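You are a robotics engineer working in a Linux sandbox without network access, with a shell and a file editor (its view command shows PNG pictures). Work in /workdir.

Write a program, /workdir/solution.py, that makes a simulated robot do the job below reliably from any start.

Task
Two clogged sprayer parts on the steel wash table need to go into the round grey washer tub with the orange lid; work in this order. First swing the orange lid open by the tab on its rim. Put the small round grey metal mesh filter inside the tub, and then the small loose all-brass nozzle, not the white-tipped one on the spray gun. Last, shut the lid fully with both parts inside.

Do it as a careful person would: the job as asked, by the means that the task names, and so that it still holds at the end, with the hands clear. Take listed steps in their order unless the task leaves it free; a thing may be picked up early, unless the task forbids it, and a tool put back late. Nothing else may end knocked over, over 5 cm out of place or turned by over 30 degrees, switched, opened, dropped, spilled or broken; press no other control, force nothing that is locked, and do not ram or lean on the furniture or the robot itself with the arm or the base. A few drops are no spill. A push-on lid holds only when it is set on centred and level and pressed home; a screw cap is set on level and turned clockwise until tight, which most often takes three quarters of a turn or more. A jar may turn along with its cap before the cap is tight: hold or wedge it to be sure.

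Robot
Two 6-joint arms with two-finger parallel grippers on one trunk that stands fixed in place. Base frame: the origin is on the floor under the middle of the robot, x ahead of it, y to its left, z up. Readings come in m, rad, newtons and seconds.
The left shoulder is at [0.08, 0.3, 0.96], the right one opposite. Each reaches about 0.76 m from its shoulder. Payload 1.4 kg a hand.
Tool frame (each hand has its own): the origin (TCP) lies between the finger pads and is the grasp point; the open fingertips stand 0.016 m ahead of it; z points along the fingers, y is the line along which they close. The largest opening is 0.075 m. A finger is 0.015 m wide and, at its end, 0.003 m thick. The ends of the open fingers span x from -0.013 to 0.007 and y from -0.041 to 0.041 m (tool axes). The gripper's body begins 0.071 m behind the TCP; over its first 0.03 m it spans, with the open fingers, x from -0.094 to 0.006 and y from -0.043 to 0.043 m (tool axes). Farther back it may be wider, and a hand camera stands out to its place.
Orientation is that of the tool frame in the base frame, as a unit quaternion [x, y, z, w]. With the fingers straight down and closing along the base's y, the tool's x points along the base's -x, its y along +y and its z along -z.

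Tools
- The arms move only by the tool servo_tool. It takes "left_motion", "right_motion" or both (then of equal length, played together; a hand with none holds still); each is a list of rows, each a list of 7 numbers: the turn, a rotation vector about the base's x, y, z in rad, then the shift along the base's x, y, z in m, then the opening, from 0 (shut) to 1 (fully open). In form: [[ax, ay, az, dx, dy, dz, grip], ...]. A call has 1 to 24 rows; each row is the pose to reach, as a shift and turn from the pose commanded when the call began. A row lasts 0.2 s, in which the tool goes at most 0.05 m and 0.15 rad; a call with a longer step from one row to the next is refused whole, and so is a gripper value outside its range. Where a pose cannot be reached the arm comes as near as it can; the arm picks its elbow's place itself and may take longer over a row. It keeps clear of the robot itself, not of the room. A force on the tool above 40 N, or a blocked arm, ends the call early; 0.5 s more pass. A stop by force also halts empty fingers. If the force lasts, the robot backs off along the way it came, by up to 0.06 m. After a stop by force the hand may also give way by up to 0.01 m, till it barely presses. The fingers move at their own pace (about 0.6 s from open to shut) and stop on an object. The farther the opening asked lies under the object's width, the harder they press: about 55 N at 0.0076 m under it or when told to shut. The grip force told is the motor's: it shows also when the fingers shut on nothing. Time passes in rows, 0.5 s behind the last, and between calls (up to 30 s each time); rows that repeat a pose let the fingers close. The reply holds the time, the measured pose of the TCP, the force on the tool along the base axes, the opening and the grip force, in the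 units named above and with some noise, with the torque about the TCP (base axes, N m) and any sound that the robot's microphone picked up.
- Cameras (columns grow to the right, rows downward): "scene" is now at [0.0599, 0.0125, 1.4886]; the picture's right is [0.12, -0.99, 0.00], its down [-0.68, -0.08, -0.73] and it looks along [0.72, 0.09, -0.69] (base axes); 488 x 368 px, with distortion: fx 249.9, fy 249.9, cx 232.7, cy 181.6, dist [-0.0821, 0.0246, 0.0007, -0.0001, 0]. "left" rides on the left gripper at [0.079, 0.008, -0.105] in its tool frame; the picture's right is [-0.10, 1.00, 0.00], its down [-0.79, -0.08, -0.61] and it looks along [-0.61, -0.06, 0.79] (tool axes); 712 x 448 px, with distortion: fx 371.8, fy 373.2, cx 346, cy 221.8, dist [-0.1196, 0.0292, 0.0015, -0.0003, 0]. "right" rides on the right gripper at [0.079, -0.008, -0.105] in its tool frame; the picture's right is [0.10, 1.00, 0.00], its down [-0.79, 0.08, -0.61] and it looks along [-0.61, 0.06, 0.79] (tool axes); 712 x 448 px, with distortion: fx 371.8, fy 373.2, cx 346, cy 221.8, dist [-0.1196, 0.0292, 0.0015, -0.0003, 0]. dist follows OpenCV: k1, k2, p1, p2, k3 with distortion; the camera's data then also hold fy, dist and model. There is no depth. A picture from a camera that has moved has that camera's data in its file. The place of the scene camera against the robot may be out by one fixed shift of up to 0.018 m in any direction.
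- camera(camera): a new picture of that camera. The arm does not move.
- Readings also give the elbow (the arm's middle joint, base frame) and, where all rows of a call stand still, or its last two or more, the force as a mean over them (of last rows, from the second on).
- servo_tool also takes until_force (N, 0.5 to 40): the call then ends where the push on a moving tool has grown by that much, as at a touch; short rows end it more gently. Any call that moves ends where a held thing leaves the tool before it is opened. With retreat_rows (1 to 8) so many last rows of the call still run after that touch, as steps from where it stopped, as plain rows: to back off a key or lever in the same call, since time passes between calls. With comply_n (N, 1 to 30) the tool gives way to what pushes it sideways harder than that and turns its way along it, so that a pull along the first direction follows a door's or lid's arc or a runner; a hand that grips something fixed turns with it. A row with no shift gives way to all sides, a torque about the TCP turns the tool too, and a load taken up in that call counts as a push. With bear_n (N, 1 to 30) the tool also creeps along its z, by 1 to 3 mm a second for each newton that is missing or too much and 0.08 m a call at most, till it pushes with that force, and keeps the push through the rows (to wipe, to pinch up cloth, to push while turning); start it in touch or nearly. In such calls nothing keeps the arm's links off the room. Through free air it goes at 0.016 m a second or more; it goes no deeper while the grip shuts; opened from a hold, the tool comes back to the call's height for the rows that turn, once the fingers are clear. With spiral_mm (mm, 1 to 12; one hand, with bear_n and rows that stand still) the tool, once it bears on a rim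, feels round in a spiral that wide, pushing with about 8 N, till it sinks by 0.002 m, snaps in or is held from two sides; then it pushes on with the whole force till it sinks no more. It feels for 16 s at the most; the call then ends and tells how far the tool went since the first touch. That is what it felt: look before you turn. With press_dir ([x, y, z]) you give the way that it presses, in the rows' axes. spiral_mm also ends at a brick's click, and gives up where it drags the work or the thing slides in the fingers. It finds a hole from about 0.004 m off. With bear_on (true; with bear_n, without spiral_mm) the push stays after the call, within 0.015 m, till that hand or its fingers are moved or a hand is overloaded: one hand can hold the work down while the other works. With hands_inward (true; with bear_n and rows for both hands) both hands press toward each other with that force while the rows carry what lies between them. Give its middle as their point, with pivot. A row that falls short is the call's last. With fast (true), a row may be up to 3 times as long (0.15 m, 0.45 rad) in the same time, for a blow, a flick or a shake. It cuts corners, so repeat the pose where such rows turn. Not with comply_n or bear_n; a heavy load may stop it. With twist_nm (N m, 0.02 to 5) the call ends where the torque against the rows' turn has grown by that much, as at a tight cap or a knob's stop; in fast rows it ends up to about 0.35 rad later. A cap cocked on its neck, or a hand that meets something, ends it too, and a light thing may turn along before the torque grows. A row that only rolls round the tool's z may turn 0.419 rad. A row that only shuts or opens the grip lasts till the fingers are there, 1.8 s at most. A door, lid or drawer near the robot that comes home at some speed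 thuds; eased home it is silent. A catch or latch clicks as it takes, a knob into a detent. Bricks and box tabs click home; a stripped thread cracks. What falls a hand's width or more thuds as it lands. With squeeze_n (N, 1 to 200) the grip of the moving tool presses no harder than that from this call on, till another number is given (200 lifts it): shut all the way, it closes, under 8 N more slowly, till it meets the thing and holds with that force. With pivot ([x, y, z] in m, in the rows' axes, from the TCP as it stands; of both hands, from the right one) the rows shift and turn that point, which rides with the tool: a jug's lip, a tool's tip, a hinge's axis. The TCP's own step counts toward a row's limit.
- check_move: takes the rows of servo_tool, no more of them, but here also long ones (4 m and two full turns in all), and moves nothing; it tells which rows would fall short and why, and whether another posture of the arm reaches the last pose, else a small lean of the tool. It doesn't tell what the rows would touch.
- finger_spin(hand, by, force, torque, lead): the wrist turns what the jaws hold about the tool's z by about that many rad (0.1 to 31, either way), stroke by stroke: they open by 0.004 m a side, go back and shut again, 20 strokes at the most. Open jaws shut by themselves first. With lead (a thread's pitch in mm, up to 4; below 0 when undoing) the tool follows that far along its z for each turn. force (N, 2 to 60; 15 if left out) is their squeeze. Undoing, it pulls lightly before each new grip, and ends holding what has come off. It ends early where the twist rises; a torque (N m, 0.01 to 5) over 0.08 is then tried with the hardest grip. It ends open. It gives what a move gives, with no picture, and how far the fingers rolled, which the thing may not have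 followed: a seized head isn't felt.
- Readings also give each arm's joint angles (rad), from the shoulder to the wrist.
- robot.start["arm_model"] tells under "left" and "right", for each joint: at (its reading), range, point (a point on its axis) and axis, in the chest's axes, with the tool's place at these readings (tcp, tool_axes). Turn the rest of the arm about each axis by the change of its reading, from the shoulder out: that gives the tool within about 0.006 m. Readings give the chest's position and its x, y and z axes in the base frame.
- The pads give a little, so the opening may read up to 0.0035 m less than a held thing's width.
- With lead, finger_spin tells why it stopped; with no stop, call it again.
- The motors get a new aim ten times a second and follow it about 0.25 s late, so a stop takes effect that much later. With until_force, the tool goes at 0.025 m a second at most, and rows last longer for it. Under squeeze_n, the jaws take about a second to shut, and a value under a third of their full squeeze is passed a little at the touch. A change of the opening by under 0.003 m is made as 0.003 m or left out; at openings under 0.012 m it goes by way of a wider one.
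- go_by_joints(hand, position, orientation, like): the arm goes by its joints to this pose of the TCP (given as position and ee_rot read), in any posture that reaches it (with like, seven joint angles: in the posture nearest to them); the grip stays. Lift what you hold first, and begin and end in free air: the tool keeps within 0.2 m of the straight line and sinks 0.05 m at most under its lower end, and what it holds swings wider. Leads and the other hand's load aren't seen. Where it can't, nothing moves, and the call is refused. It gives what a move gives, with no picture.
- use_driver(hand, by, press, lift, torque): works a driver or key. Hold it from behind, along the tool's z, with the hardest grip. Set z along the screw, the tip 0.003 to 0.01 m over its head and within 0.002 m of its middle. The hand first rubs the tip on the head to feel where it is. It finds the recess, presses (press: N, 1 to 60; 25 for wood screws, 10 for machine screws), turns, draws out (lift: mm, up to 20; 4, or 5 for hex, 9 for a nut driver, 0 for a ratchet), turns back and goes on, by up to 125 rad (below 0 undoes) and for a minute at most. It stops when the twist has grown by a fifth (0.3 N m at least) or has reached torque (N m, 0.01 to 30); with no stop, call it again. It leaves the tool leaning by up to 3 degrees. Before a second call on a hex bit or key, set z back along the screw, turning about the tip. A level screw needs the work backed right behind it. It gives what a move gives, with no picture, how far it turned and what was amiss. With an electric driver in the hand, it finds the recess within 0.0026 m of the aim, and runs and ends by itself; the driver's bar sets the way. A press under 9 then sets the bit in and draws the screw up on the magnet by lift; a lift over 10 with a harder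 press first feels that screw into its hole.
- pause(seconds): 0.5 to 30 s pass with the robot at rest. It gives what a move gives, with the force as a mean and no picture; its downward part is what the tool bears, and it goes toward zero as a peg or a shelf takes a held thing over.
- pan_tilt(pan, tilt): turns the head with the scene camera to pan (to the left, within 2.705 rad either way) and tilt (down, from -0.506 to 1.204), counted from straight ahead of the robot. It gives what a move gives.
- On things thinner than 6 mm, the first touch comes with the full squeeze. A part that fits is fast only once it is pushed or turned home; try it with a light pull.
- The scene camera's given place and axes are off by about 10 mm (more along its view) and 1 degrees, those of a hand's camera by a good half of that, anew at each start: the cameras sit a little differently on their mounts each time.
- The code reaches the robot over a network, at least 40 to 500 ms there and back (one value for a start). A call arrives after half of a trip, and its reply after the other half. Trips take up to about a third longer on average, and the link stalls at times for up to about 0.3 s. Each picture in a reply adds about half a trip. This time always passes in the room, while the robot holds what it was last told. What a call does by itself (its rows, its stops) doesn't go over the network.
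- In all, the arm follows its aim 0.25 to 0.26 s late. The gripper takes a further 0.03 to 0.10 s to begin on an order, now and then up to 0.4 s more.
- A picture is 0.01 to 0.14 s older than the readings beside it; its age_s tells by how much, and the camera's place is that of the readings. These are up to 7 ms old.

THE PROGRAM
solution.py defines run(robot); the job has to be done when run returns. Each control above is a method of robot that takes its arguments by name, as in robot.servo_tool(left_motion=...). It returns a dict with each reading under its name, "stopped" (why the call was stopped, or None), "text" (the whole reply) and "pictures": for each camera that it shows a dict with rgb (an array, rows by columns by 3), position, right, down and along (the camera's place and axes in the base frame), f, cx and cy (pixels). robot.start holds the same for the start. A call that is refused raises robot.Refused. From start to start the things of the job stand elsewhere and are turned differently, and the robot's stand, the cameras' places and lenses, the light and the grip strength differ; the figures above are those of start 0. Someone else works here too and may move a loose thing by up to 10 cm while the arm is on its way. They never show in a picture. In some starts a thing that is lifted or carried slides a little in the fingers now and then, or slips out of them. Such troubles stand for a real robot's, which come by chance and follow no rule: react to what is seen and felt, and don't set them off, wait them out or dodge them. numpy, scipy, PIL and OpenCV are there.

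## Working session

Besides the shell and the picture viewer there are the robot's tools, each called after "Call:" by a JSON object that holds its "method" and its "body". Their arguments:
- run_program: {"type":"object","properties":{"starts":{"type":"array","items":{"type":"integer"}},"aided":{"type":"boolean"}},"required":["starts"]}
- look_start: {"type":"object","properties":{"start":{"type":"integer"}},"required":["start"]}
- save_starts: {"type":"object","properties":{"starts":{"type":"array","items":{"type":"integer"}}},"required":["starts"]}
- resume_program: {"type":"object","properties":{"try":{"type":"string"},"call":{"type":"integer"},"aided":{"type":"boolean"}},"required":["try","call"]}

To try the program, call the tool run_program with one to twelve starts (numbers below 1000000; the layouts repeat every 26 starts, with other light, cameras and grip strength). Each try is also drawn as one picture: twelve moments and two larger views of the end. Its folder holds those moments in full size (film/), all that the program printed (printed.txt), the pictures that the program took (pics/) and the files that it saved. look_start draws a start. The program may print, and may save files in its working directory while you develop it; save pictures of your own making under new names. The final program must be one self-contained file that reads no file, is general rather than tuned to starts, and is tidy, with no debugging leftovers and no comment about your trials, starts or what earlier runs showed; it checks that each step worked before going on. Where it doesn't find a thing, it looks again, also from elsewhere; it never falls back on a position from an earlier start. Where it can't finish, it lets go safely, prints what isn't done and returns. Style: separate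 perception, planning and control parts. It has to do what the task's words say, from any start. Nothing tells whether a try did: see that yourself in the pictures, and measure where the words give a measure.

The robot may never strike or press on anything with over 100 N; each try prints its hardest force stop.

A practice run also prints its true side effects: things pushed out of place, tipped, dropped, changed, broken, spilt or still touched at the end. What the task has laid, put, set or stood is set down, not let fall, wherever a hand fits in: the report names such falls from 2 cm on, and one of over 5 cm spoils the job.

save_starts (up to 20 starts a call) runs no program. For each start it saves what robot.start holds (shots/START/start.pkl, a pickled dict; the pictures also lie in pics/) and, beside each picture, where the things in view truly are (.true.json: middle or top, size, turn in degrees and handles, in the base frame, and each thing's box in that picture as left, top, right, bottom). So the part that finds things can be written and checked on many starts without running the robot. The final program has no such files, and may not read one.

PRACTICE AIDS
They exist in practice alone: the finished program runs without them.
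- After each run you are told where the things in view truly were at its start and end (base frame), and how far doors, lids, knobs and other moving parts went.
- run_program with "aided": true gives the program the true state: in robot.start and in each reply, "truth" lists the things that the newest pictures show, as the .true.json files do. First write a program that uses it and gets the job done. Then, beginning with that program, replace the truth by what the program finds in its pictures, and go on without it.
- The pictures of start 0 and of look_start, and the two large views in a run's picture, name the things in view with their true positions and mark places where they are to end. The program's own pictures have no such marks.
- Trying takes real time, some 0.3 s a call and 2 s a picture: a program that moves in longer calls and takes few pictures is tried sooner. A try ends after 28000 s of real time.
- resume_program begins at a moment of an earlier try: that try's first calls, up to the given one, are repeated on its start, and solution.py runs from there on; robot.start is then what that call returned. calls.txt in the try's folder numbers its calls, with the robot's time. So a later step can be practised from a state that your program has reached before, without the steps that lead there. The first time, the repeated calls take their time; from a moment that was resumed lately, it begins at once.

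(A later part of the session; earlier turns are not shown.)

```bash
cd /workdir; ls; ls src dev; wc -l src/*.py; cat dev/build.sh; cat dev/wrap.py
```

```text
dev
pics
runs
sheet.py
shots
solution.py
src
start0
summ.py
zoom.py
dev:
base.py
body.py
build.sh
cal.py
cal2.py
chk.py
exp1.py
exp2.py
exp3.py
exp4.py
exp5.py
exp6.py
exp7.py
explib.py
fing.py
fit0.py
fit0p.py
grid.py
kin.py
lay.py
mont.py
ov.py
ov2.py
rep3.py
rep4.py
t_bel.py
t_col.py
t_dep.py
t_edge.py
t_flick.py
t_flick2.py
t_flick3.py
t_foam.py
t_kin.py
t_part.py
t_place.py
t_shove.py
t_stroke.py
t_tr.py
t_trade.py
t_trade2.py
v1.py
v2.py
v3.py
v4.py
v5.py
wrap.py

src:
control.py
geometry.py
job.py
parts.py
perception.py
planning.py
   90 src/control.py
  303 src/geometry.py
  495 src/job.py
  139 src/parts.py
  324 src/perception.py
  465 src/planning.py
 1816 total
#!/bin/bash
cd /workdir; cat src/geometry.py src/perception.py src/parts.py src/planning.py src/control.py src/job.py "$@" > solution.py; python3 -c "import solution"


import pickle, time, traceback
LOG = []
TRUE = {}
class Proxy:
    def __init__(self, robot):
        self._r = robot; self.start = robot.start; self.Refused = robot.Refused; self.n = 0; self._take(robot.start)
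    def _take(self, r):
        t = r.get("truth"); t = t["things"] if isinstance(t, dict) else t
        TRUE.update({x["name"]: x for x in t or []}); TRUE["fresh"] = [x["name"] for x in t or []]
    def __getattr__(self, name):
        def call(**kw):
            r = getattr(self._r, name)(**kw); self.n += 1; self._take(r)
            LOG.append(dict(n=self.n, name=name, kw=kw, reply=r))
            extra = [l[:150] for l in r["text"].split("\n") if l.startswith(("heard", "stopped")) or "short" in l] + ([r["stopped"]] if r.get("stopped") else [])
            if extra: say("   !", extra)
            return r
        return call
def say(*a):
    LOG.append(dict(name="say", text=" ".join(str(x) for x in a)))
def true_tub():
    l = TRUE.get("pad washer lid")
    if not l: return np.zeros(4)
    a = np.array(l["axis"]); u = unit(np.cross(UP, a)); P = np.array(l["pivot"])
    return np.r_[(P + HINGE * u)[:2], math.atan2(u[1], u[0]), math.radians(l["now"])]
_observe = Belief.observe_lid
def observe(self, name, picture, blockers):
    before = (self.mean.copy(), self.spread.copy(), dict(self.mounts)); self.quality = ()
    ok = _observe(self, name, picture, blockers); t = true_tub(); d = self.mean[:4] - t
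    LOG.append(dict(name="lid", cam=name, picture=picture, blockers=blockers, before=before, after=self.mean.copy(), ok=ok, true=t))
    say("   lid", name, ok, np.round(self.quality).astype(int), "angle %.1f+-%.1f" % (math.degrees(self.angle), math.degrees(self.spread[3, 3] ** .5)),
        "true" if "pad washer lid" in TRUE["fresh"] else "old", np.round(t * [1, 1, 57.3, 57.3], 3), "err", np.round([d[0] * 1000, d[1] * 1000, wrap(d[2]) * 57.3], 1))
    return ok
Belief.observe_lid = observe
NAME = {FILTER: "foam cannon mesh filter", NOZZLE: "clogged brass nozzle"}
def spy(owner, name, text):
    old = owner[name] if isinstance(owner, dict) else getattr(owner, name)
    def new(*a, **k):
        t = time.process_time(); r = old(*a, **k); line = text(r, *a, **k)
        if line: say(name, line, "(%.0fs)" % (time.process_time() - t))
        return r
    if isinstance(owner, dict): owner[name] = new
    else: setattr(owner, name, new)
mm = lambda v: np.round(np.array(v) * 1000, 1)
def _look(r, self, camera, middle, radius, stances=None, floor=TABLE):
    t = TRUE.get(NAME[self.part]); F = self.finder
    LOG.append(dict(name="part", cam=camera, picture=F.camera.picture, place=F.camera.place, axes=F.camera.axes, part=self.part.name, floor=floor, middle=middle, radius=radius,
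                    blockers=self.worker.blockers(camera), belief=self.belief.mean.copy(), true=t, found=[(s.middle, s.stance, s.score) for s in r]))
    return "%s %s " % (self.part.name[0], camera) + " | ".join("%.2f%s %s" % (s.score, "" if Part.upright(s.stance) else "L", s.middle.round(3)) for s in r[:3 if camera == "scene" else 1]) + (
        " next %.2f" % r[1].score if len(r) > 1 else "") + (" size/floor %s" % mm(r[0].debug) if r else "") + (" err %s tilt %s" % (mm(r[0].middle - t["centre"]), t["tilt"]) if r and t and NAME[self.part] in TRUE["fresh"] else "")
spy(PartWork, "look", _look)
G = globals()
spy(G, "plan_drag", lambda r, *a: "goal %s %.1f from %s %.1f grip %s" % (r[0].middle.round(3), r[0].heading * 57.3, a[2].middle.round(3), a[2].heading * 57.3, r[1] and (r[1].arm.side, r[1].rot[2].round(2))))
spy(G, "plan_stroke", lambda P, *a: P and "%s%d cost %.1f %.0f>%.0f" % (P[0].touch.arm.side, P[0].touch.finger, P[-1].cost, P[0].angle * 57.3, P[-1].angle * 57.3))
spy(G, "plan_transfer", lambda g, *a: g and "%s cost %.1f up %s y %s clutter %d" % (g.arm.side, g.cost, g.rot[2].round(2), g.rot[:, 1].round(2), len(a[5])))
def _dep(d, *a):
    if d and "plan_transfer" not in "".join(traceback.format_stack()): return "cost %.1f fall %.0f up %s way %s" % (d.cost, d.fall * 1000, d.rot[2].round(2), d.way.round(2))
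spy(G, "plan_deposit", _dep)
spy(LidWork, "flick", lambda r, self, pose, h: "%s cost %.1f height %.3f" % (pose.touch.arm.side, pose.cost, h))
spy(Rig, "set_grip", lambda r, self, side, width, **k: width < 0.05 and "%s %.3f -> %.4f tip z %.4f" % (side, width, self.width(side), (self.pose(side)[0] + self.pose(side)[1] @ NIB)[2]))
spy(Rig, "settle", lambda r, *a, **k: r > 0.004 and "miss %.1f" % (r * 1000))
spy(Rig, "learn", lambda r, self, side, q, gain=0.8, effort=1.0: effort > 1 and "miss %.1f trim %s" % (self.miss(side, q) * 1000, self.trims[side].round(3)))
spy(Worker, "see_furniture", lambda r, self, p: "foamer %s edge %.3f" % (self.foamer.round(3), self.edge) + (" err %s" % mm(self.foamer - np.array(TRUE["forty degree nozzle"]["centre"][:2]) - [0.23, 0.185]) if "forty degree nozzle" in TRUE else ""))
def _setback(self, *a): Exception.__init__(self, *a); say("SETBACK", *a); print("setback:", *a)
Setback.__init__ = _setback
main = run
def run(robot):
    np.set_printoptions(suppress=True, linewidth=200)
    try:
        main(Proxy(robot))
    except Exception:
        print(traceback.format_exc()[-700:])
    finally:
        pickle.dump(LOG, open("log.pkl", "wb"))
        n = 0; lines = []
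        for e in LOG:
            n = e.get("n", n)
            if e["name"] == "say": lines.append("%3d %s" % (n, e["text"]))
        open("notes.txt", "w").write("\n".join(lines) + "\n")
```

```bash
cd /workdir; cat src/geometry.py
```

```text
"""Open the washer tub, put the mesh filter and the brass nozzle inside, and shut the lid."""
import math

import cv2
import numpy as np
from scipy.ndimage import map_coordinates
from scipy.optimize import least_squares
from scipy.spatial import cKDTree
from scipy.spatial.distance import cdist
from scipy.spatial.transform import Rotation


# ---------------------------------------------------------------------------
# Geometry: the shapes of the robot and of the things
# ---------------------------------------------------------------------------

SIDES = ("left", "right")
UP = np.array([0.0, 0.0, 1.0])
TABLE = 0.80                # height of the table top
JAW = 0.075                 # widest opening of a gripper
TIP = 0.016                 # fingertips ahead of the TCP

TUB_FLOOR = 0.808
HINGE = 0.116               # hinge behind the tub's middle
HINGE_Z = 0.914
LID_RADIUS = 0.112
LID_UNDER, LID_TOP = -0.002, 0.008      # faces of the lid, from the hinge's plane
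TAB_END = 0.254             # from the hinge
TAB_HALF = 0.022

FINGER = np.array([         # stations along a finger: z, least x, most x, thickness
    [0.016, -0.008, 0.003, 0.003], [0.008, -0.013, 0.007, 0.004], [0.0, -0.017, 0.007, 0.006],
    [-0.010, -0.024, 0.007, 0.008], [-0.020, -0.034, 0.008, 0.012], [-0.030, -0.048, 0.008, 0.016],
    [-0.040, -0.068, 0.009, 0.021], [-0.050, -0.094, 0.009, 0.025], [-0.060, -0.096, 0.009, 0.025]])


def unit(v):
    v = np.asarray(v, float)
    return v / np.linalg.norm(v, axis=-1, keepdims=True)


def turn(rotvec):
    return Rotation.from_rotvec(rotvec).as_matrix()


def rotvec_of(matrix):
    return Rotation.from_matrix(matrix).as_rotvec()


def wrap(angle):
    return (angle + np.pi) % (2 * np.pi) - np.pi


def gap(*excess):
    """Distance to a body, from how far a point lies beyond each of its perpendicular bounds."""
    return np.sqrt(sum(np.maximum(e, 0) ** 2 for e in excess))


def finger_balls(stations=FINGER):
    """Balls (x, y, z, radius) that fill one finger whose pad lies in the plane y = 0."""
    balls = []
    for z, low, high, thick in stations:
        r = thick / 2
        count = max(int((high - low) / max(thick, 0.008)) + 1, 2)
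        balls += [(x, r, min(z, TIP - r), r) for x in np.linspace(low + r, high - r, count)]
    return np.array(balls)


def hand_balls(side, width):
    """Balls in the tool frame for the +y finger, the -y finger and the rest of a hand."""
    finger = finger_balls() + [0, width / 2, 0, 0]
    rails = [(x, y, -0.073, 0.014) for x in np.linspace(-0.082, -0.006, 4) for y in np.linspace(-0.036, 0.036, 4)]
    motor = [(-0.044, 0, z, 0.032) for z in (-0.105, -0.13, -0.155, -0.18)] + [(-0.082, 0, -0.097, 0.019)]
    stalk = [(x, 0, -0.12, 0.009) for x in (0.0, 0.02, 0.04, 0.06)]
    lens = [(0.086, 0.008 if side == "left" else -0.008, -0.115, 0.021)]
    return finger, finger * [1, -1, 1, 1], np.vstack([rails, motor, stalk, lens])


class Arm:
    """Kinematics of one arm, from the robot's own arm model."""

    JOINTS = [0, 1, 3, 4, 5, 6]
    STIFFNESS = np.array([80.0, 80.0, 80.0, 10.0, 10.0, 10.0])

    def __init__(self, start, side):
        model = start["arm_model"][side]
        chest = np.array(start["chest position"], float)
        axes = np.array(start["chest axes"], float).T
        self.side = side
        self.at = np.array(model["at"], float)[self.JOINTS]
        self.limits = np.array(model["range"], float)[self.JOINTS]
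        self.points = np.array(model["point"], float)[self.JOINTS] @ axes.T + chest
        self.axes = unit(np.array(model["axis"], float)[self.JOINTS] @ axes.T)
        self.tcp = axes @ np.array(model["tcp"], float) + chest
        self.tool = Rotation.from_matrix(axes @ np.array(model["tool_axes"], float).T).as_matrix()
        roll_axis = self.axes[5]
        self.wrist = self.points[5] + roll_axis * ((self.points[4] - self.points[5]) @ roll_axis)
        self.wrist_in_tool = self.tool.T @ (self.wrist - self.tcp)
        radial = np.cross(self.axes[1], UP)
        self.heading = math.atan2(radial[1], radial[0])
        flat = [complex((p - self.points[0]) @ radial, p[2]) for p in (*self.points[1:4], self.wrist)]
        self.shoulder_flat = flat[0]
        self.links = np.diff(flat)
        self.signs = np.sign([self.axes[0][2], 1, 1, 1,
                              np.cross(self.axes[4], self.tool[:, 2]) @ self.axes[1],
                              roll_axis @ self.tool[:, 2]])
        self.swing_at = math.asin(self.tool[:, 2] @ self.axes[1])
        self.pitch_at = np.angle(complex(self.tool[:, 2] @ radial, self.tool[2, 2]))
        self.roll_at = math.atan2(self.tool[:, 0] @ self.axes[1], self.tool[:, 1] @ self.axes[1])
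        self.link_balls = self._link_balls()

    def _link_balls(self):
        def row(a, b, count, radius):
            return np.c_[np.linspace(a, b, count), np.full(count, radius)]
        elbow, pitch = self.points[2:4]
        crook = elbow + 0.06 * np.cross(unit(pitch - elbow), self.axes[1])
        out = self.axes[4] * np.sign(self.axes[4] @ np.cross(self.wrist - pitch, self.axes[1]))
        return {2: row(crook, pitch, 7, 0.037),
                3: np.vstack([row(self.wrist + 0.055 * out, self.wrist + 0.078 * out, 2, 0.036),
                              row(pitch, self.wrist + 0.05 * out, 3, 0.034)])}

    def frames(self, q):
        """Turn and shift of every link against its place in the model, for joint rows q."""
        q = np.atleast_2d(q)
        rot = np.broadcast_to(np.eye(3), (len(q), 3, 3))
        shift = np.zeros((len(q), 3))
        out = []
        for j in range(6):
            skew = np.cross(np.eye(3), self.axes[j])
            angle = (q[:, j] - self.at[j])[:, None, None]
            step = np.eye(3) + np.sin(angle) * skew + (1 - np.cos(angle)) * (skew @ skew)
            shift = shift + np.einsum("nij,nj->ni", rot, self.points[j] - step @ self.points[j])
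            rot = rot @ step
            out.append((rot, shift))
        return out

    def forward(self, q):
        rot, shift = self.frames(q)[5]
        pos, rot = rot @ self.tcp + shift, rot @ self.tool
        return (pos[0], rot[0]) if np.ndim(q) == 1 else (pos, rot)

    def inverse(self, pos, rot):
        """Joint rows for tool poses, and how far (rad) each stays from a limit; below 0 is out of reach."""
        single = np.ndim(pos) == 1 and np.ndim(rot) == 2
        rot = np.reshape(rot, (-1, 3, 3))
        wrist = np.reshape(pos, (-1, 3)) + rot @ self.wrist_in_tool
        rot = np.broadcast_to(rot, (len(wrist), 3, 3))
        rel = wrist - self.points[0]
        heading = np.arctan2(rel[:, 1], rel[:, 0])
        radial = np.stack([np.cos(heading), np.sin(heading), 0 * heading], 1)
        side = np.einsum("ni,nij->nj", np.cross(UP, radial), rot)
        swing = np.arcsin(np.clip(side[:, 2], -1, 1))
        pitch = np.arctan2(rot[:, 2, 2], np.einsum("ni,ni->n", rot[:, :, 2], radial))
        tip = wrap(pitch - self.pitch_at)
        span = (np.hypot(rel[:, 0], rel[:, 1]) + 1j * wrist[:, 2]
                - self.links[2] * np.exp(1j * tip) - self.shoulder_flat)
        a, b = np.abs(self.links[:2])
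        cosine = (np.abs(span) ** 2 - a * a - b * b) / (2 * a * b)
        bend = np.arccos(np.clip(cosine, -1, 1))
        upper = np.angle(span) + np.arctan2(b * np.sin(bend), a + b * np.cos(bend))
        d_upper = wrap(upper - np.angle(self.links[0]))
        d_fore = wrap(upper - bend - np.angle(self.links[1]))
        roll = np.arctan2(side[:, 0], side[:, 1])
        q = self.at + self.signs * np.stack([
            wrap(heading - self.heading), -d_upper, d_upper - d_fore, d_fore - tip,
            swing - self.swing_at, wrap(roll - self.roll_at)], 1)
        slack = np.minimum(q - self.limits[:, 0], self.limits[:, 1] - q).min(1)
        slack = np.minimum(slack, np.minimum(bend / 2 - 0.05, 3 * (1 - cosine)))
        return (q[0], slack[0]) if single else (q, slack)

    def jacobian(self, q):
        """Tool speed (shift, then turn) for each joint's speed."""
        tcp = self.forward(q)[0]
        columns = []
        for (rot, shift), point, axis in zip(self.frames(q), self.points, self.axes):
            axis = rot[0] @ axis
            columns.append(np.r_[np.cross(axis, tcp - rot[0] @ point - shift[0]), axis])
        return np.array(columns).T

    def balls(self, q, hand):
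        """Middles (rows, balls, 3) and radii of the given hand balls, then of the wrist and forearm."""
        frames = self.frames(q)
        on_hand = np.c_[hand[:, :3] @ self.tool.T + self.tcp, hand[:, 3]]
        groups = [(5, on_hand), *self.link_balls.items()]
        middles = [b[:, :3] @ frames[link][0].transpose(0, 2, 1) + frames[link][1][:, None] for link, b in groups]
        return np.concatenate(middles, 1).astype(np.float32), np.concatenate([b[:, 3] for _, b in groups])


class Tub:
    """Where the tub stands. The lid's axes run from the hinge to the tab, along the hinge, and out of its top."""

    def __init__(self, x, y, heading):
        self.middle, self.heading = np.array([x, y, 0.0]), heading
        self.axes = turn(UP * heading)
        self.pivot = self.middle - HINGE * self.axes[:, 0] + HINGE_Z * UP

    def lid_axes(self, angle):
        return self.axes @ turn([0, -angle, 0])

    def to_lid(self, points, angle):
        return (points - self.pivot.astype(points.dtype)) @ self.lid_axes(angle).astype(points.dtype)

    def from_lid(self, points, angle):
        return np.asarray(points) @ self.lid_axes(angle).T + self.pivot

    @staticmethod
    def outline_gap(s, b):
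        """Distance from the lid's outline, in its plane."""
        disc = np.hypot(s - HINGE, b) - LID_RADIUS
        return np.minimum(gap(disc), gap(s - TAB_END, HINGE - s, np.abs(b) - TAB_HALF))

    def body_gap(self, points):
        a, b, z = np.moveaxis((points - self.middle.astype(points.dtype)) @ self.axes.astype(points.dtype), -1, 0)
        r = np.hypot(a, b)
        wall = gap(np.abs(r - 0.1015 - 0.06 * (z - 0.81)) - 0.003, z - 0.912)
        foot = np.minimum(gap(r - 0.117, z - TUB_FLOOR), gap(np.abs(r - 0.108) - 0.009, z - 0.818))
        block = gap(np.abs(a + 0.114) - 0.009, np.abs(b) - 0.03, np.abs(z - 0.897) - 0.016)
        return np.minimum(np.minimum(wall, foot), block)

    def lid_gaps(self, points, angle):
        """Distances to the lid's plate, and to the wheel under it and the crank on it."""
        s, b, h = np.moveaxis(self.to_lid(points, angle), -1, 0)
        r = np.hypot(s - HINGE, b)
        plate = gap(self.outline_gap(s, b), LID_UNDER - h, h - LID_TOP)
        wheel = np.minimum(gap(r - 0.06, np.abs(h + 0.075) - 0.01), gap(r - 0.009, -0.085 - h, h))
        crank = np.minimum(gap(np.abs(s - HINGE) - 0.014, -0.014 - b, b - 0.08, -h, h - 0.026),
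                           gap(np.hypot(s - HINGE, b - 0.068) - 0.010, -h, h - 0.072))
        return plate, np.minimum(wheel, crank)

    def hides(self, points, eye, angle, plate=True):
        """Which points lie behind the tub or its lid."""
        sight = points[:, None] + unit(eye - points)[:, None] * np.arange(0.012, 0.45 if plate else 0.2, 0.005)[:, None]
        gaps = [self.body_gap(sight), *self.lid_gaps(sight, angle)[0 if plate else 1:]]
        before_eye = np.linalg.norm(sight - points[:, None], axis=2) < np.linalg.norm(eye - points, axis=1)[:, None]
        return np.any((np.minimum.reduce(gaps) < 0.001) & before_eye, 1)


class Room:
    """Everything that the arms have to keep clear of."""

    CLUTTER = 0.04          # the tools that lie on the table are lower than this

    def __init__(self, tub, foamer):
        self.tub = tub
        self.foamer = foamer

    def fixed_gap(self, points, bare=None):
        """Distance to all but the lid. Round the point bare, only the table itself counts below."""
        x, y, z = np.moveaxis(points, -1, 0)
        open_table = np.hypot(x - float(self.tub.middle[0]), y - float(self.tub.middle[1])) < 0.16
        if bare is not None:
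            open_table |= np.hypot(x - float(bare[0]), y - float(bare[1])) < 0.09
        below = z - TABLE - np.where(open_table, np.float32(0), np.float32(self.CLUTTER))
        dx, dy = x - float(self.foamer[0]), y - float(self.foamer[1])
        r = np.hypot(dx, dy)
        bottle = np.minimum(gap(r - 0.074, z - 1.0), gap(r - 0.03, z - 1.15))
        head = gap(np.abs(dx) - 0.025, np.abs(dy) - 0.125, z - 1.07, 0.92 - z)
        back = np.minimum(0.07 - dx, gap(-0.09 - dx, dy + 0.15, z - 0.98))
        shelf = gap(-0.10 - dx, 1.3 - z)
        trunk = gap(x - 0.16, np.abs(y) - 0.16)
        return np.minimum.reduce([below, bottle, head, back, shelf, trunk, self.tub.body_gap(points)])

    def gaps(self, points, angle, bare=None):
        """Distances to the lid's plate, and to everything else."""
        plate, fittings = self.tub.lid_gaps(points, angle)
        return plate, np.minimum(fittings, self.fixed_gap(points, bare))


def prism(*rings):
    """Points on the rings (radius, z) of a round, convex piece."""
    bearing = np.arange(16) * np.pi / 8
    return np.vstack([np.c_[radius * np.cos(bearing), radius * np.sin(bearing), 0 * bearing + z] for radius, z in rings])


class Part:
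    """A small round part, made of convex pieces about its middle; z is its axis.

    Its colour is bounded in logarithms: brightness against the table, yellowness and redness."""

    def __init__(self, name, pieces, colour, grip_radius, grip_depth):
        self.name, self.pieces, self.colour = name, pieces, np.array(colour)
        self.grip_radius, self.grip_depth = grip_radius, grip_depth
        self.radius = max(np.hypot(*piece[:, :2].T).max() for piece in pieces)
        self.height = 2 * max(piece[:, 2].max() for piece in pieces)
        yaws = np.arange(0, np.pi * len(pieces), np.pi / 8)
        self.stances = [np.eye(3)] + [turn(UP * yaw) @ turn([0, np.pi / 2, 0]) for yaw in yaws]

    @staticmethod
    def upright(stance):
        return stance[2, 2] > 0.7

    def half_height(self, stance):
        return self.height / 2 if self.upright(stance) else 0.95 * self.radius

    def overhang(self, stance):
        """How far the part's foot is to lie below the fingertips that hold it."""
        return self.height - self.grip_depth if self.upright(stance) else 0.004


FILTER = Part("mesh filter", [prism((0.0144, -0.008), (0.0156, -0.0068), (0.0156, 0.0068), (0.0144, 0.008))],
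              colour=[(-0.35, 0.35), (-0.1, 0.2), (-0.12, 0.14)], grip_radius=0.0156, grip_depth=0.012)
NOZZLE = Part("brass nozzle", [prism((0.0122, -0.017), (0.0122, -0.005)), prism((0.008, -0.005), (0.008, 0.016), (0.007, 0.017))],
              colour=[(-1.0, -0.1), (0.36, 0.62), (0.03, 0.3)], grip_radius=0.008, grip_depth=0.016)
```

```bash
cd /workdir; cat src/job.py
```

```text
# ---------------------------------------------------------------------------
# The job
# ---------------------------------------------------------------------------

class Setback(Exception):
    """A step went wrong; a fresh look and another try may mend it."""


class Worker:
    """Moving about and looking: what all steps of the job share."""

    def __init__(self, robot):
        self.robot = robot
        self.arms = {side: Arm(robot.start, side) for side in SIDES}
        self.belief = Belief(self.arms)
        self.rig = Rig(robot, self.arms, self.belief)
        self.foamer = self.edge = None
        self.parked = set()
        self.loads = {}

    @property
    def room(self):
        return Room(self.belief.tub, self.foamer)

    def reach(self, side, width=None, bare=None):
        return Reach(self.arms[side], self.room, self.belief.angle, self.rig.width(side) if width is None else width,
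                     self.loads.get(side), bare)

    def rest_posture(self, side):
        out = 1 if side == "left" else -1
        rot = turn(UP * out * 0.27) @ turn([0, -0.9, 0]) @ np.diag([-1.0, 1.0, -1.0])
        return self.arms[side].inverse(np.array([0.42, out * 0.40, 1.10]), rot)[0]

    def move(self, side, path, step=0.04):
        if not self.rig.follow(side, path, step):
            raise Setback("the %s arm was stopped: %s" % (side, self.rig.reading["stopped"]))

    def fly(self, side, goal):
        """Takes a hand out of any tight place, and through free air to a posture."""
        self.withdraw(side)
        path = self.reach(side).route(self.rig.joints(side), goal)
        if path is None:
            raise Setback("there is no free way for the %s arm" % side)
        self.parked.discard(side)
        self.rig.trims[side] = np.zeros(6)
        self.move(side, path[1:])

    def travel(self, side, goal):
        self.park("left" if side == "right" else "right")
        self.fly(side, goal)

    def park(self, side):
        if side not in self.parked:
            self.fly(side, self.rest_posture(side))
            self.parked.add(side)

    def withdraw(self, side):
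        reach, q = self.reach(side), self.rig.joints(side)
        if reach.clearance(q)[0] < 0.012:
            self.move(side, reach.escape(q, 0.5 * UP - self.rig.pose(side)[1][:, 2])[1:], 0.015)

    def blockers(self, camera):
        """Balls for those parts of the arms that may hide something from a camera."""
        balls = []
        for side in SIDES:
            hand = np.vstack(hand_balls(side, self.rig.width(side)))
            own = side == camera
            middles, radii = self.arms[side].balls(self.rig.joints(side), hand)
            shown = np.nonzero(hand[:, 2] > -0.09)[0] if own else slice(None)
            balls.append(np.c_[middles[0], radii + (0.003 if own else 0.012)][shown])
        return np.vstack(balls)

    def snapshot(self, camera):
        return self.belief.camera(camera, self.rig.picture(camera))[0]

    def see_lid(self, camera):
        return self.belief.observe_lid(camera, self.rig.picture(camera), self.blockers(camera))

    def confirm_lid(self, side):
        """Makes sure, by a hand's camera or else by the head's, that the tub hasn't been moved."""
        if not self.see_lid(side) and self.see_lid("scene") is False:
            raise Setback("the lid is not where it was")

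    def raise_hands(self):
        """Lifts both hands, and learns from the fingers in their pictures how the cameras are mounted."""
        for side in SIDES:
            pos, rot = self.rig.pose(side)
            self.rig.follow(side, [self.arms[side].inverse(pos + 0.06 * UP, rot)[0], self.rest_posture(side)])
            self.parked.add(side)
            pos, rot = self.rig.read_pose(side)
            given = Camera(self.rig.picture(side))
            lens, axes = rot.T @ (given.place - pos), rot.T @ given.axes
            views = [Camera(picture, lens, axes) for picture in (self.robot.start["pictures"][side], given.picture)]
            self.belief.mounts[side] = (lens, axes, lens_shift(views, self.rig.width(side)))

    def get_ready(self):
        """Finds the tub and the things round it, and learns the errors of the arms and the cameras."""
        self.raise_hands()
        for pan, tilt in ((0.0, 0.78), (0.3, 0.7), (-0.3, 0.7), (0.0, 0.95)):
            self.robot.pan_tilt(pan=pan, tilt=tilt)
            picture = self.rig.picture("scene")
            if self.belief.find_tub(picture, self.blockers("scene")) and self.see_furniture(picture):
                break
        else:
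            raise Setback("the tub and the pump bottle behind it weren't found")
        for side in SIDES:
            self.survey_lid(side, 2)
        self.see_furniture(picture)

    def see_furniture(self, picture):
        camera = self.belief.camera("scene", picture)[0]
        foamer = find_foamer(camera)
        if foamer is not None:
            self.foamer, self.edge = foamer, find_table_edge(camera)
        return foamer is not None

    def regroup(self):
        """Clears the view and finds the tub anew."""
        for side in SIDES:
            self.park(side)
        self.belief.doubt(place=0.003, heading=0.02, angle=0.03)
        if self.see_lid("scene"):
            return
        self.belief.expect_angle(self.belief.angle, 0.5)
        if not self.belief.find_tub(self.rig.picture("scene"), self.blockers("scene")):
            if not any(self.survey_lid(side) for side in SIDES):
                raise Setback("the tub wasn't found")

    def view_of(self, side, target, distance, steep=2.0, unlike=()):
        """A posture that has the target in the open half of the hand camera's picture."""
        lens, axes, _ = self.belief.mounts[side]
        q, sights = viewpoints(self.reach(side), lens, axes @ [0, -0.31, 1], target, distance)
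        if not len(q):
            return None
        cost = steep * sights[:, 2] + 0.3 * np.linalg.norm(q - self.rig.joints(side), axis=1)
        cost += 5 * self.belief.tub.hides(np.tile(target, (len(q), 1)), target - distance * sights, self.belief.angle)
        for other in unlike:
            cost -= np.minimum(np.linalg.norm(q - other, axis=1), 1.8)
        return q[np.argmin(cost)]

    def survey_lid(self, side, views=1):
        """Looks at the whole lid with a hand's camera; tells whether it was found."""
        tried, found = [], 0
        while found < views and len(tried) < views + 2:
            middle = self.belief.tub.from_lid([HINGE + 0.01, 0, 0], self.belief.angle)
            q = self.view_of(side, middle, 0.32, unlike=tried)
            if q is None:
                break
            self.travel(side, q)
            tried.append(q)
            found += bool(self.see_lid(side))
        return found > 0


class LidWork:
    """Opening and shutting the lid."""

    AJAR = math.radians(2.5)

    def __init__(self, worker):
        self.worker, self.rig, self.belief = worker, worker.rig, worker.belief
        self.home = None
        self.drags = 0

    def open(self):
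        if self.belief.angle < 0.05:
            self.unlatch()
        for _ in range(4):
            wide = math.radians(90 + 2.5 * math.cos(self.belief.tub.heading))
            if self.belief.angle > wide - 0.06:
                return
            poses = self.plan(wide)
            self.leave(poses[-1], self.stroke(poses))
        raise Setback("the lid opened only %.0f degrees" % math.degrees(self.belief.angle))

    def shut(self):
        self.rig.clicks = 0
        for _ in range(4):
            poses = self.plan(self.AJAR)
            unloaded = self.stroke(poses)
            if poses[-1].angle < self.AJAR + 0.01:
                self.press(poses[-1])
            self.leave(poses[-1], unloaded)
            if self.rig.clicks and self.belief.angle < 0.06:
                return
        raise Setback("the lid's catch didn't click")

    def plan(self, goal):
        start = self.belief.angle if goal > self.AJAR else max(self.belief.angle, self.AJAR + 0.05)
        poses = plan_stroke(self.worker.arms, self.worker.room, start, goal)
        if not poses:
            raise Setback("no finger can get at the lid")
        return poses

    def unlatch(self):
        pose = plan_flick(self.worker.arms, self.worker.room)
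        while (pose is None or pose.cost > 2.2) and self.drags < 2 and self.drag():
            pose = plan_flick(self.worker.arms, self.worker.room)
        if pose is None:
            raise Setback("no finger can get under the tab")
        self.approach(pose, RUN_UP)
        for height in (0.06, 0.075, 0.09, 0.11, 0.13):
            self.flick(pose, height)
            if self.belief.angle > 0.05:
                return
        raise Setback("the lid's catch didn't let go")

    def drag(self):
        """Draws the tub a little nearer by its hinge block; tells whether there was a way to."""
        worker, rig = self.worker, self.rig
        self.home = self.home or self.belief.tub
        goal, grip = plan_drag(worker.arms, worker.room, self.home, worker.edge)
        if grip is None:
            return False
        side = grip.arm.side
        rig.set_grip(side, JAW)
        worker.travel(side, grip.joints(self.belief.tub, 0.05))
        worker.confirm_lid(side)
        self.drags += 1
        start = self.belief.tub
        for off in (0.05, 0.02, 0.0):
            rig.settle(side, grip.joints(start, off))
        unloaded = rig.trims[side].copy()
        rig.set_grip(side, 0.0, squeeze=200)
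        if rig.width(side) > 0.05:
            first, last = grip.joints(start), grip.joints(goal)
            for share in (0.25, 0.5, 0.75) + (1.0,) * 6:
                q = first + share * (last - first)
                if not rig.follow(side, [q], 0.008) or rig.miss(side, last) < 0.004:
                    break
                rig.learn(side, q, 0.7, effort=2.5)
            rig.trims[side] = unloaded
            rig.follow(side, [rig.joints(side)], 0.015)
        rig.set_grip(side, JAW)
        self.belief.mean[:3] = np.r_[goal.middle[:2], goal.heading]
        self.belief.doubt(place=0.02, heading=0.12)
        pos, rot = rig.pose(side)
        worker.move(side, [grip.arm.inverse(pos - 0.05 * rot[:, 2], rot)[0]], 0.015)
        worker.see_lid("scene")
        worker.regroup()
        return True

    def way_out(self, pose, off):
        """Postures from just off a touch of the lid out into free air."""
        tub, touch = self.belief.tub, pose.touch
        away = 0.3 * touch.face * tub.lid_axes(pose.angle)[:, 2] + 0.4 * UP - pose.pose(tub)[1][:, 2]
        return self.worker.reach(touch.arm.side, touch.width).escape(pose.joints(tub, off), away)

    def approach(self, pose, off):
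        """Brings a finger to just off the lid, guided by the hand's camera."""
        side = pose.touch.arm.side
        self.worker.withdraw(side)
        self.rig.set_grip(side, pose.touch.width)
        self.worker.travel(side, self.way_out(pose, off)[-1])
        self.worker.confirm_lid(side)
        way = self.way_out(pose, off)
        self.rig.settle(side, way[-1], 0.003)
        self.worker.move(side, way[-2::-1], 0.012)
        self.worker.confirm_lid(side)
        self.rig.settle(side, pose.joints(self.belief.tub, off))

    def flick(self, pose, height):
        """Strikes up under the tab: the tub is too light to stay put under a slow pull against the catch."""
        side, tub = pose.touch.arm.side, self.belief.tub
        self.rig.settle(side, pose.joints(tub, RUN_UP))
        pos, rot = self.rig.aims[side]
        self.rig.send(side, [(pos + height * UP - 0.1 * height * tub.axes[:, 0], rot)], fast=True)
        self.rig.follow(side, [pose.joints(tub, RUN_UP)], 0.015)
        self.belief.doubt(place=0.004, heading=0.03)
        self.belief.expect_angle(0.05, 0.15)
        if not any([self.worker.see_lid("scene"), self.worker.see_lid(side)]):
            raise Setback("the lid was lost from sight")

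    def stroke(self, poses):
        """Pushes the lid along its arc, making up for what the soft arm gives way; returns the arm's trim unloaded."""
        side = poses[0].touch.arm.side
        self.approach(poses[0], 0.012)
        unloaded = self.rig.trims[side].copy()
        tub = self.belief.tub
        for a, b in zip(poses, poses[1:]):
            path = [a.toward(b, share).joints(tub) for share in (0.33, 0.67, 1.0)]
            if not self.rig.follow(side, path, 0.012):
                break
            self.rig.learn(side, path[-1], 0.6)
        return unloaded

    def press(self, pose):
        """Presses the lid home in short pushes, each a little harder, till the catch clicks."""
        rig, arm = self.rig, pose.touch.arm
        q = rig.joints(arm.side)
        nib = rig.pose(arm.side)[1] @ pose.touch.nib
        give = arm.jacobian(q).T @ np.r_[-UP, np.cross(nib, -UP)] / arm.STIFFNESS
        for force in (10, 15, 20, 25, 30):
            if rig.clicks:
                break
            down = rig.rows(arm.side, [q + force * give], 0.03)
            rig.send(arm.side, down + [down[-1]] * 2 + rig.rows(arm.side, [q], 0.04, down[-1]))

    def leave(self, pose, unloaded):
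        side = pose.touch.arm.side
        self.belief.expect_angle(pose.angle, 0.12)
        self.belief.doubt(place=0.004, heading=0.03)
        self.rig.trims[side] = unloaded
        self.rig.follow(side, self.way_out(pose, 0.012), 0.012)
        self.worker.see_lid(side)
        self.worker.regroup()


class PartWork:
    """Taking one part from the table to the tub's floor."""

    SURE = 0.5

    def __init__(self, worker, part, taken):
        self.worker, self.rig, self.belief = worker, worker.rig, worker.belief
        self.part, self.taken = part, taken
        self.grasp = None           # while the part is held
        self.last_place = None
        self.finder = None

    def put(self):
        if not self.holding():
            sighting = self.locate()
            if not self.inside(sighting.middle):
                self.pick(sighting)
        if self.holding():
            sighting = self.deposit()
        self.taken.append(self.belief.tub.axes.T @ (sighting.middle - self.belief.tub.middle))

    def holding(self):
        """Whether the part is still between the fingers."""
        side = self.grasp and self.grasp.arm.side
        if side and self.rig.width(side) < 0.008:
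            self.last_place = self.rig.pose(side)[0]
            self.let_go(JAW)
        return self.grasp is not None

    def let_go(self, width):
        side, self.grasp = self.grasp.arm.side, None
        self.worker.loads.pop(side, None)
        self.rig.set_grip(side, width)

    def inside(self, place):
        return np.linalg.norm((place - self.belief.tub.middle)[..., :2], axis=-1) < 0.1

    def taken_places(self):
        return [self.belief.tub.middle + self.belief.tub.axes @ place for place in self.taken]

    def look(self, camera, middle, radius, stances=None, floor=TABLE):
        """Sightings of the part in a new picture, within a radius of a place; the best comes first."""
        tub, angle = self.belief.tub, self.belief.angle
        self.finder = PartFinder(self.worker.snapshot(camera), self.part, self.worker.blockers(camera), floor)
        cells = cells_round(middle, radius)
        if floor == TABLE:
            cells = cells[~self.inside(np.c_[cells, 0 * cells[:, 0]]) & (cells[:, 0] > self.worker.edge - CELL / 2)]

        def search(stances):
            return self.finder.search(cells, stances, lambda points, eye: tub.hides(points, eye, angle))
        found = search(stances or self.part.stances[:1])
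        if not stances and camera != "scene" and not (found and found[0].score > self.SURE + 0.12):
            lying = search(self.part.stances[1:])
            if lying and not (found and found[0].score > lying[0].score - 0.04):
                found = lying
        return found

    def sure(self, found):
        return found[0] if found and found[0].score > self.SURE else None

    def inspect(self, place, unlike=()):
        """Looks for the part round a place on the table, or in the tub, with the nearer hand's camera."""
        floor = TUB_FLOOR if self.inside(place) else TABLE
        middle = self.belief.tub.middle if floor == TUB_FLOOR else place
        for side in sorted(SIDES, key=lambda side: np.linalg.norm(self.worker.arms[side].points[0] - place)):
            self.rig.set_grip(side, JAW)
            q = self.worker.view_of(side, np.r_[place[:2], floor + 0.01], 0.27, steep=3.0)
            if q is not None:
                self.worker.travel(side, q)
                return self.sure(self.look(side, middle, 0.075 if floor == TUB_FLOOR else 0.16, floor=floor))
        return None

    def likely_places(self):
        """Where to look, in order: where the part last was, where the head sees its like, then all over."""
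        if self.last_place is not None:
            yield self.last_place
        for side in SIDES:
            self.worker.park(side)
        yield from (s.middle for s in self.look("scene", np.array([0.45, 0.0]), 0.55) if s.score > 0.3)
        tub = self.belief.tub
        yield from (tub.middle + tub.axes @ [0.03, b, 0] for b in (-0.04, 0.04))
        yield from (np.array([self.worker.edge + x, y, 0]) for y in (-0.17, -0.34, 0.17, 0.34, -0.5, 0.5) for x in (0.07, 0.24))

    def locate(self):
        for place in self.likely_places():
            sighting = self.inspect(place)
            if sighting:
                self.last_place = sighting.middle
                return sighting
        raise Setback("the %s wasn't found" % self.part.name)

    def pick(self, sighting):
        worker, rig = self.worker, self.rig
        grasp = plan_transfer(worker.arms, worker.room, self.belief.angle, self.part, sighting,
                              self.finder.clutter(sighting), self.taken_places())
        if grasp is None:
            raise Setback("the %s is out of reach" % self.part.name)
        side = grasp.arm.side
        rig.set_grip(side, JAW)
        worker.travel(side, grasp.joints(sighting, grasp.HOVER))
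        sighting = self.follow_up(side, sighting, 0.025)
        rig.set_grip(side, grasp.width)
        rig.settle(side, grasp.joints(sighting, grasp.HOVER), 0.004)
        rig.settle(side, grasp.joints(sighting, 0.022))
        sighting = self.follow_up(side, sighting, 0.012)
        rig.settle(side, grasp.joints(sighting, 0.022), 0.003)
        rig.settle(side, grasp.joints(sighting), 0.0015)
        rig.set_grip(side, 0.0)
        self.grasp = grasp
        worker.loads[side] = np.r_[grasp.load(sighting), self.part.radius]
        rig.follow(side, [grasp.joints(sighting, grasp.HOVER)], 0.012)
        if not self.holding():
            raise Setback("the %s slid out of the fingers" % self.part.name)

    def follow_up(self, side, sighting, tolerance):
        """Sees the part again from nearer; it must still be about where it was."""
        found = self.look(side, sighting.middle, 0.02, [sighting.stance])
        if not found or found[0].score < self.SURE - 0.1 or np.linalg.norm(found[0].middle - sighting.middle) > tolerance:
            raise Setback("the %s is not where it was" % self.part.name)
        return found[0]

    def deposit(self):
        """Sets the held part on the tub's floor, and returns a sighting of it there."""
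        worker, rig, side = self.worker, self.rig, self.grasp.arm.side
        load = worker.loads[side][:3]
        deposit = plan_deposit(self.grasp.arm, worker.room, self.belief.angle, self.part, load, self.grasp.rot[2],
                               self.taken_places())
        if deposit is None:
            raise Setback("the hand doesn't fit into the tub")
        way = deposit.STEPS[::-1]
        try:
            worker.travel(side, deposit.joints(self.belief.tub, way[0]))
            worker.confirm_lid(side)
            tub = self.belief.tub
            rig.settle(side, deposit.joints(tub, way[0]), 0.003)
            for lift in way[1:]:
                worker.move(side, [deposit.joints(tub, lift)], 0.012)
                rig.learn(side, deposit.joints(tub, lift), 0.6)
            rig.settle(side, deposit.joints(tub), 0.004, 1)
        finally:
            held = self.holding()
        pos, rot = rig.pose(side)
        self.last_place = pos + rot @ load
        low = self.last_place[2] - self.part.height / 2 - TUB_FLOOR < 0.042
        if held and low:
            self.let_go(rig.width(side) + 0.013)
        rig.follow(side, [deposit.joints(tub, lift) for lift in deposit.STEPS[1:]], 0.012)
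        if self.holding():
            raise Setback("the hand didn't get down into the tub")
        rig.set_grip(side, JAW)
        return self.sure(self.look(side, tub.middle, 0.075, floor=TUB_FLOOR)) or self.found_inside()

    def found_inside(self):
        sighting = self.locate()
        if not self.inside(sighting.middle):
            raise Setback("the %s lies outside the tub" % self.part.name)
        return sighting


def persist(worker, step, tries):
    """Carries out a step, and after a setback looks again and repeats it. Returns the last trouble, if it failed."""
    trouble = None
    for _ in range(tries):
        try:
            if trouble:
                worker.regroup()
            step()
            return None
        except (Setback, worker.robot.Refused) as setback:
            trouble = str(setback)
    return trouble


def run(robot):
    worker = Worker(robot)
    lid, taken = LidWork(worker), []
    parts = [PartWork(worker, part, taken) for part in (FILTER, NOZZLE)]
    steps = [("find the tub", worker.get_ready, 1), ("open the lid", lid.open, 4),
             *(("put the %s into the tub" % work.part.name, work.put, 7) for work in parts), ("shut the lid", lid.shut, 3)]
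    for done, (_, step, tries) in enumerate(steps):
        trouble = persist(worker, step, tries)
        if trouble:
            print("Not done: %s (%s)." % ("; ".join(name for name, _, _ in steps[done:]), trouble))
            return
    print("Done: both parts are in the tub and the lid is shut.")
```

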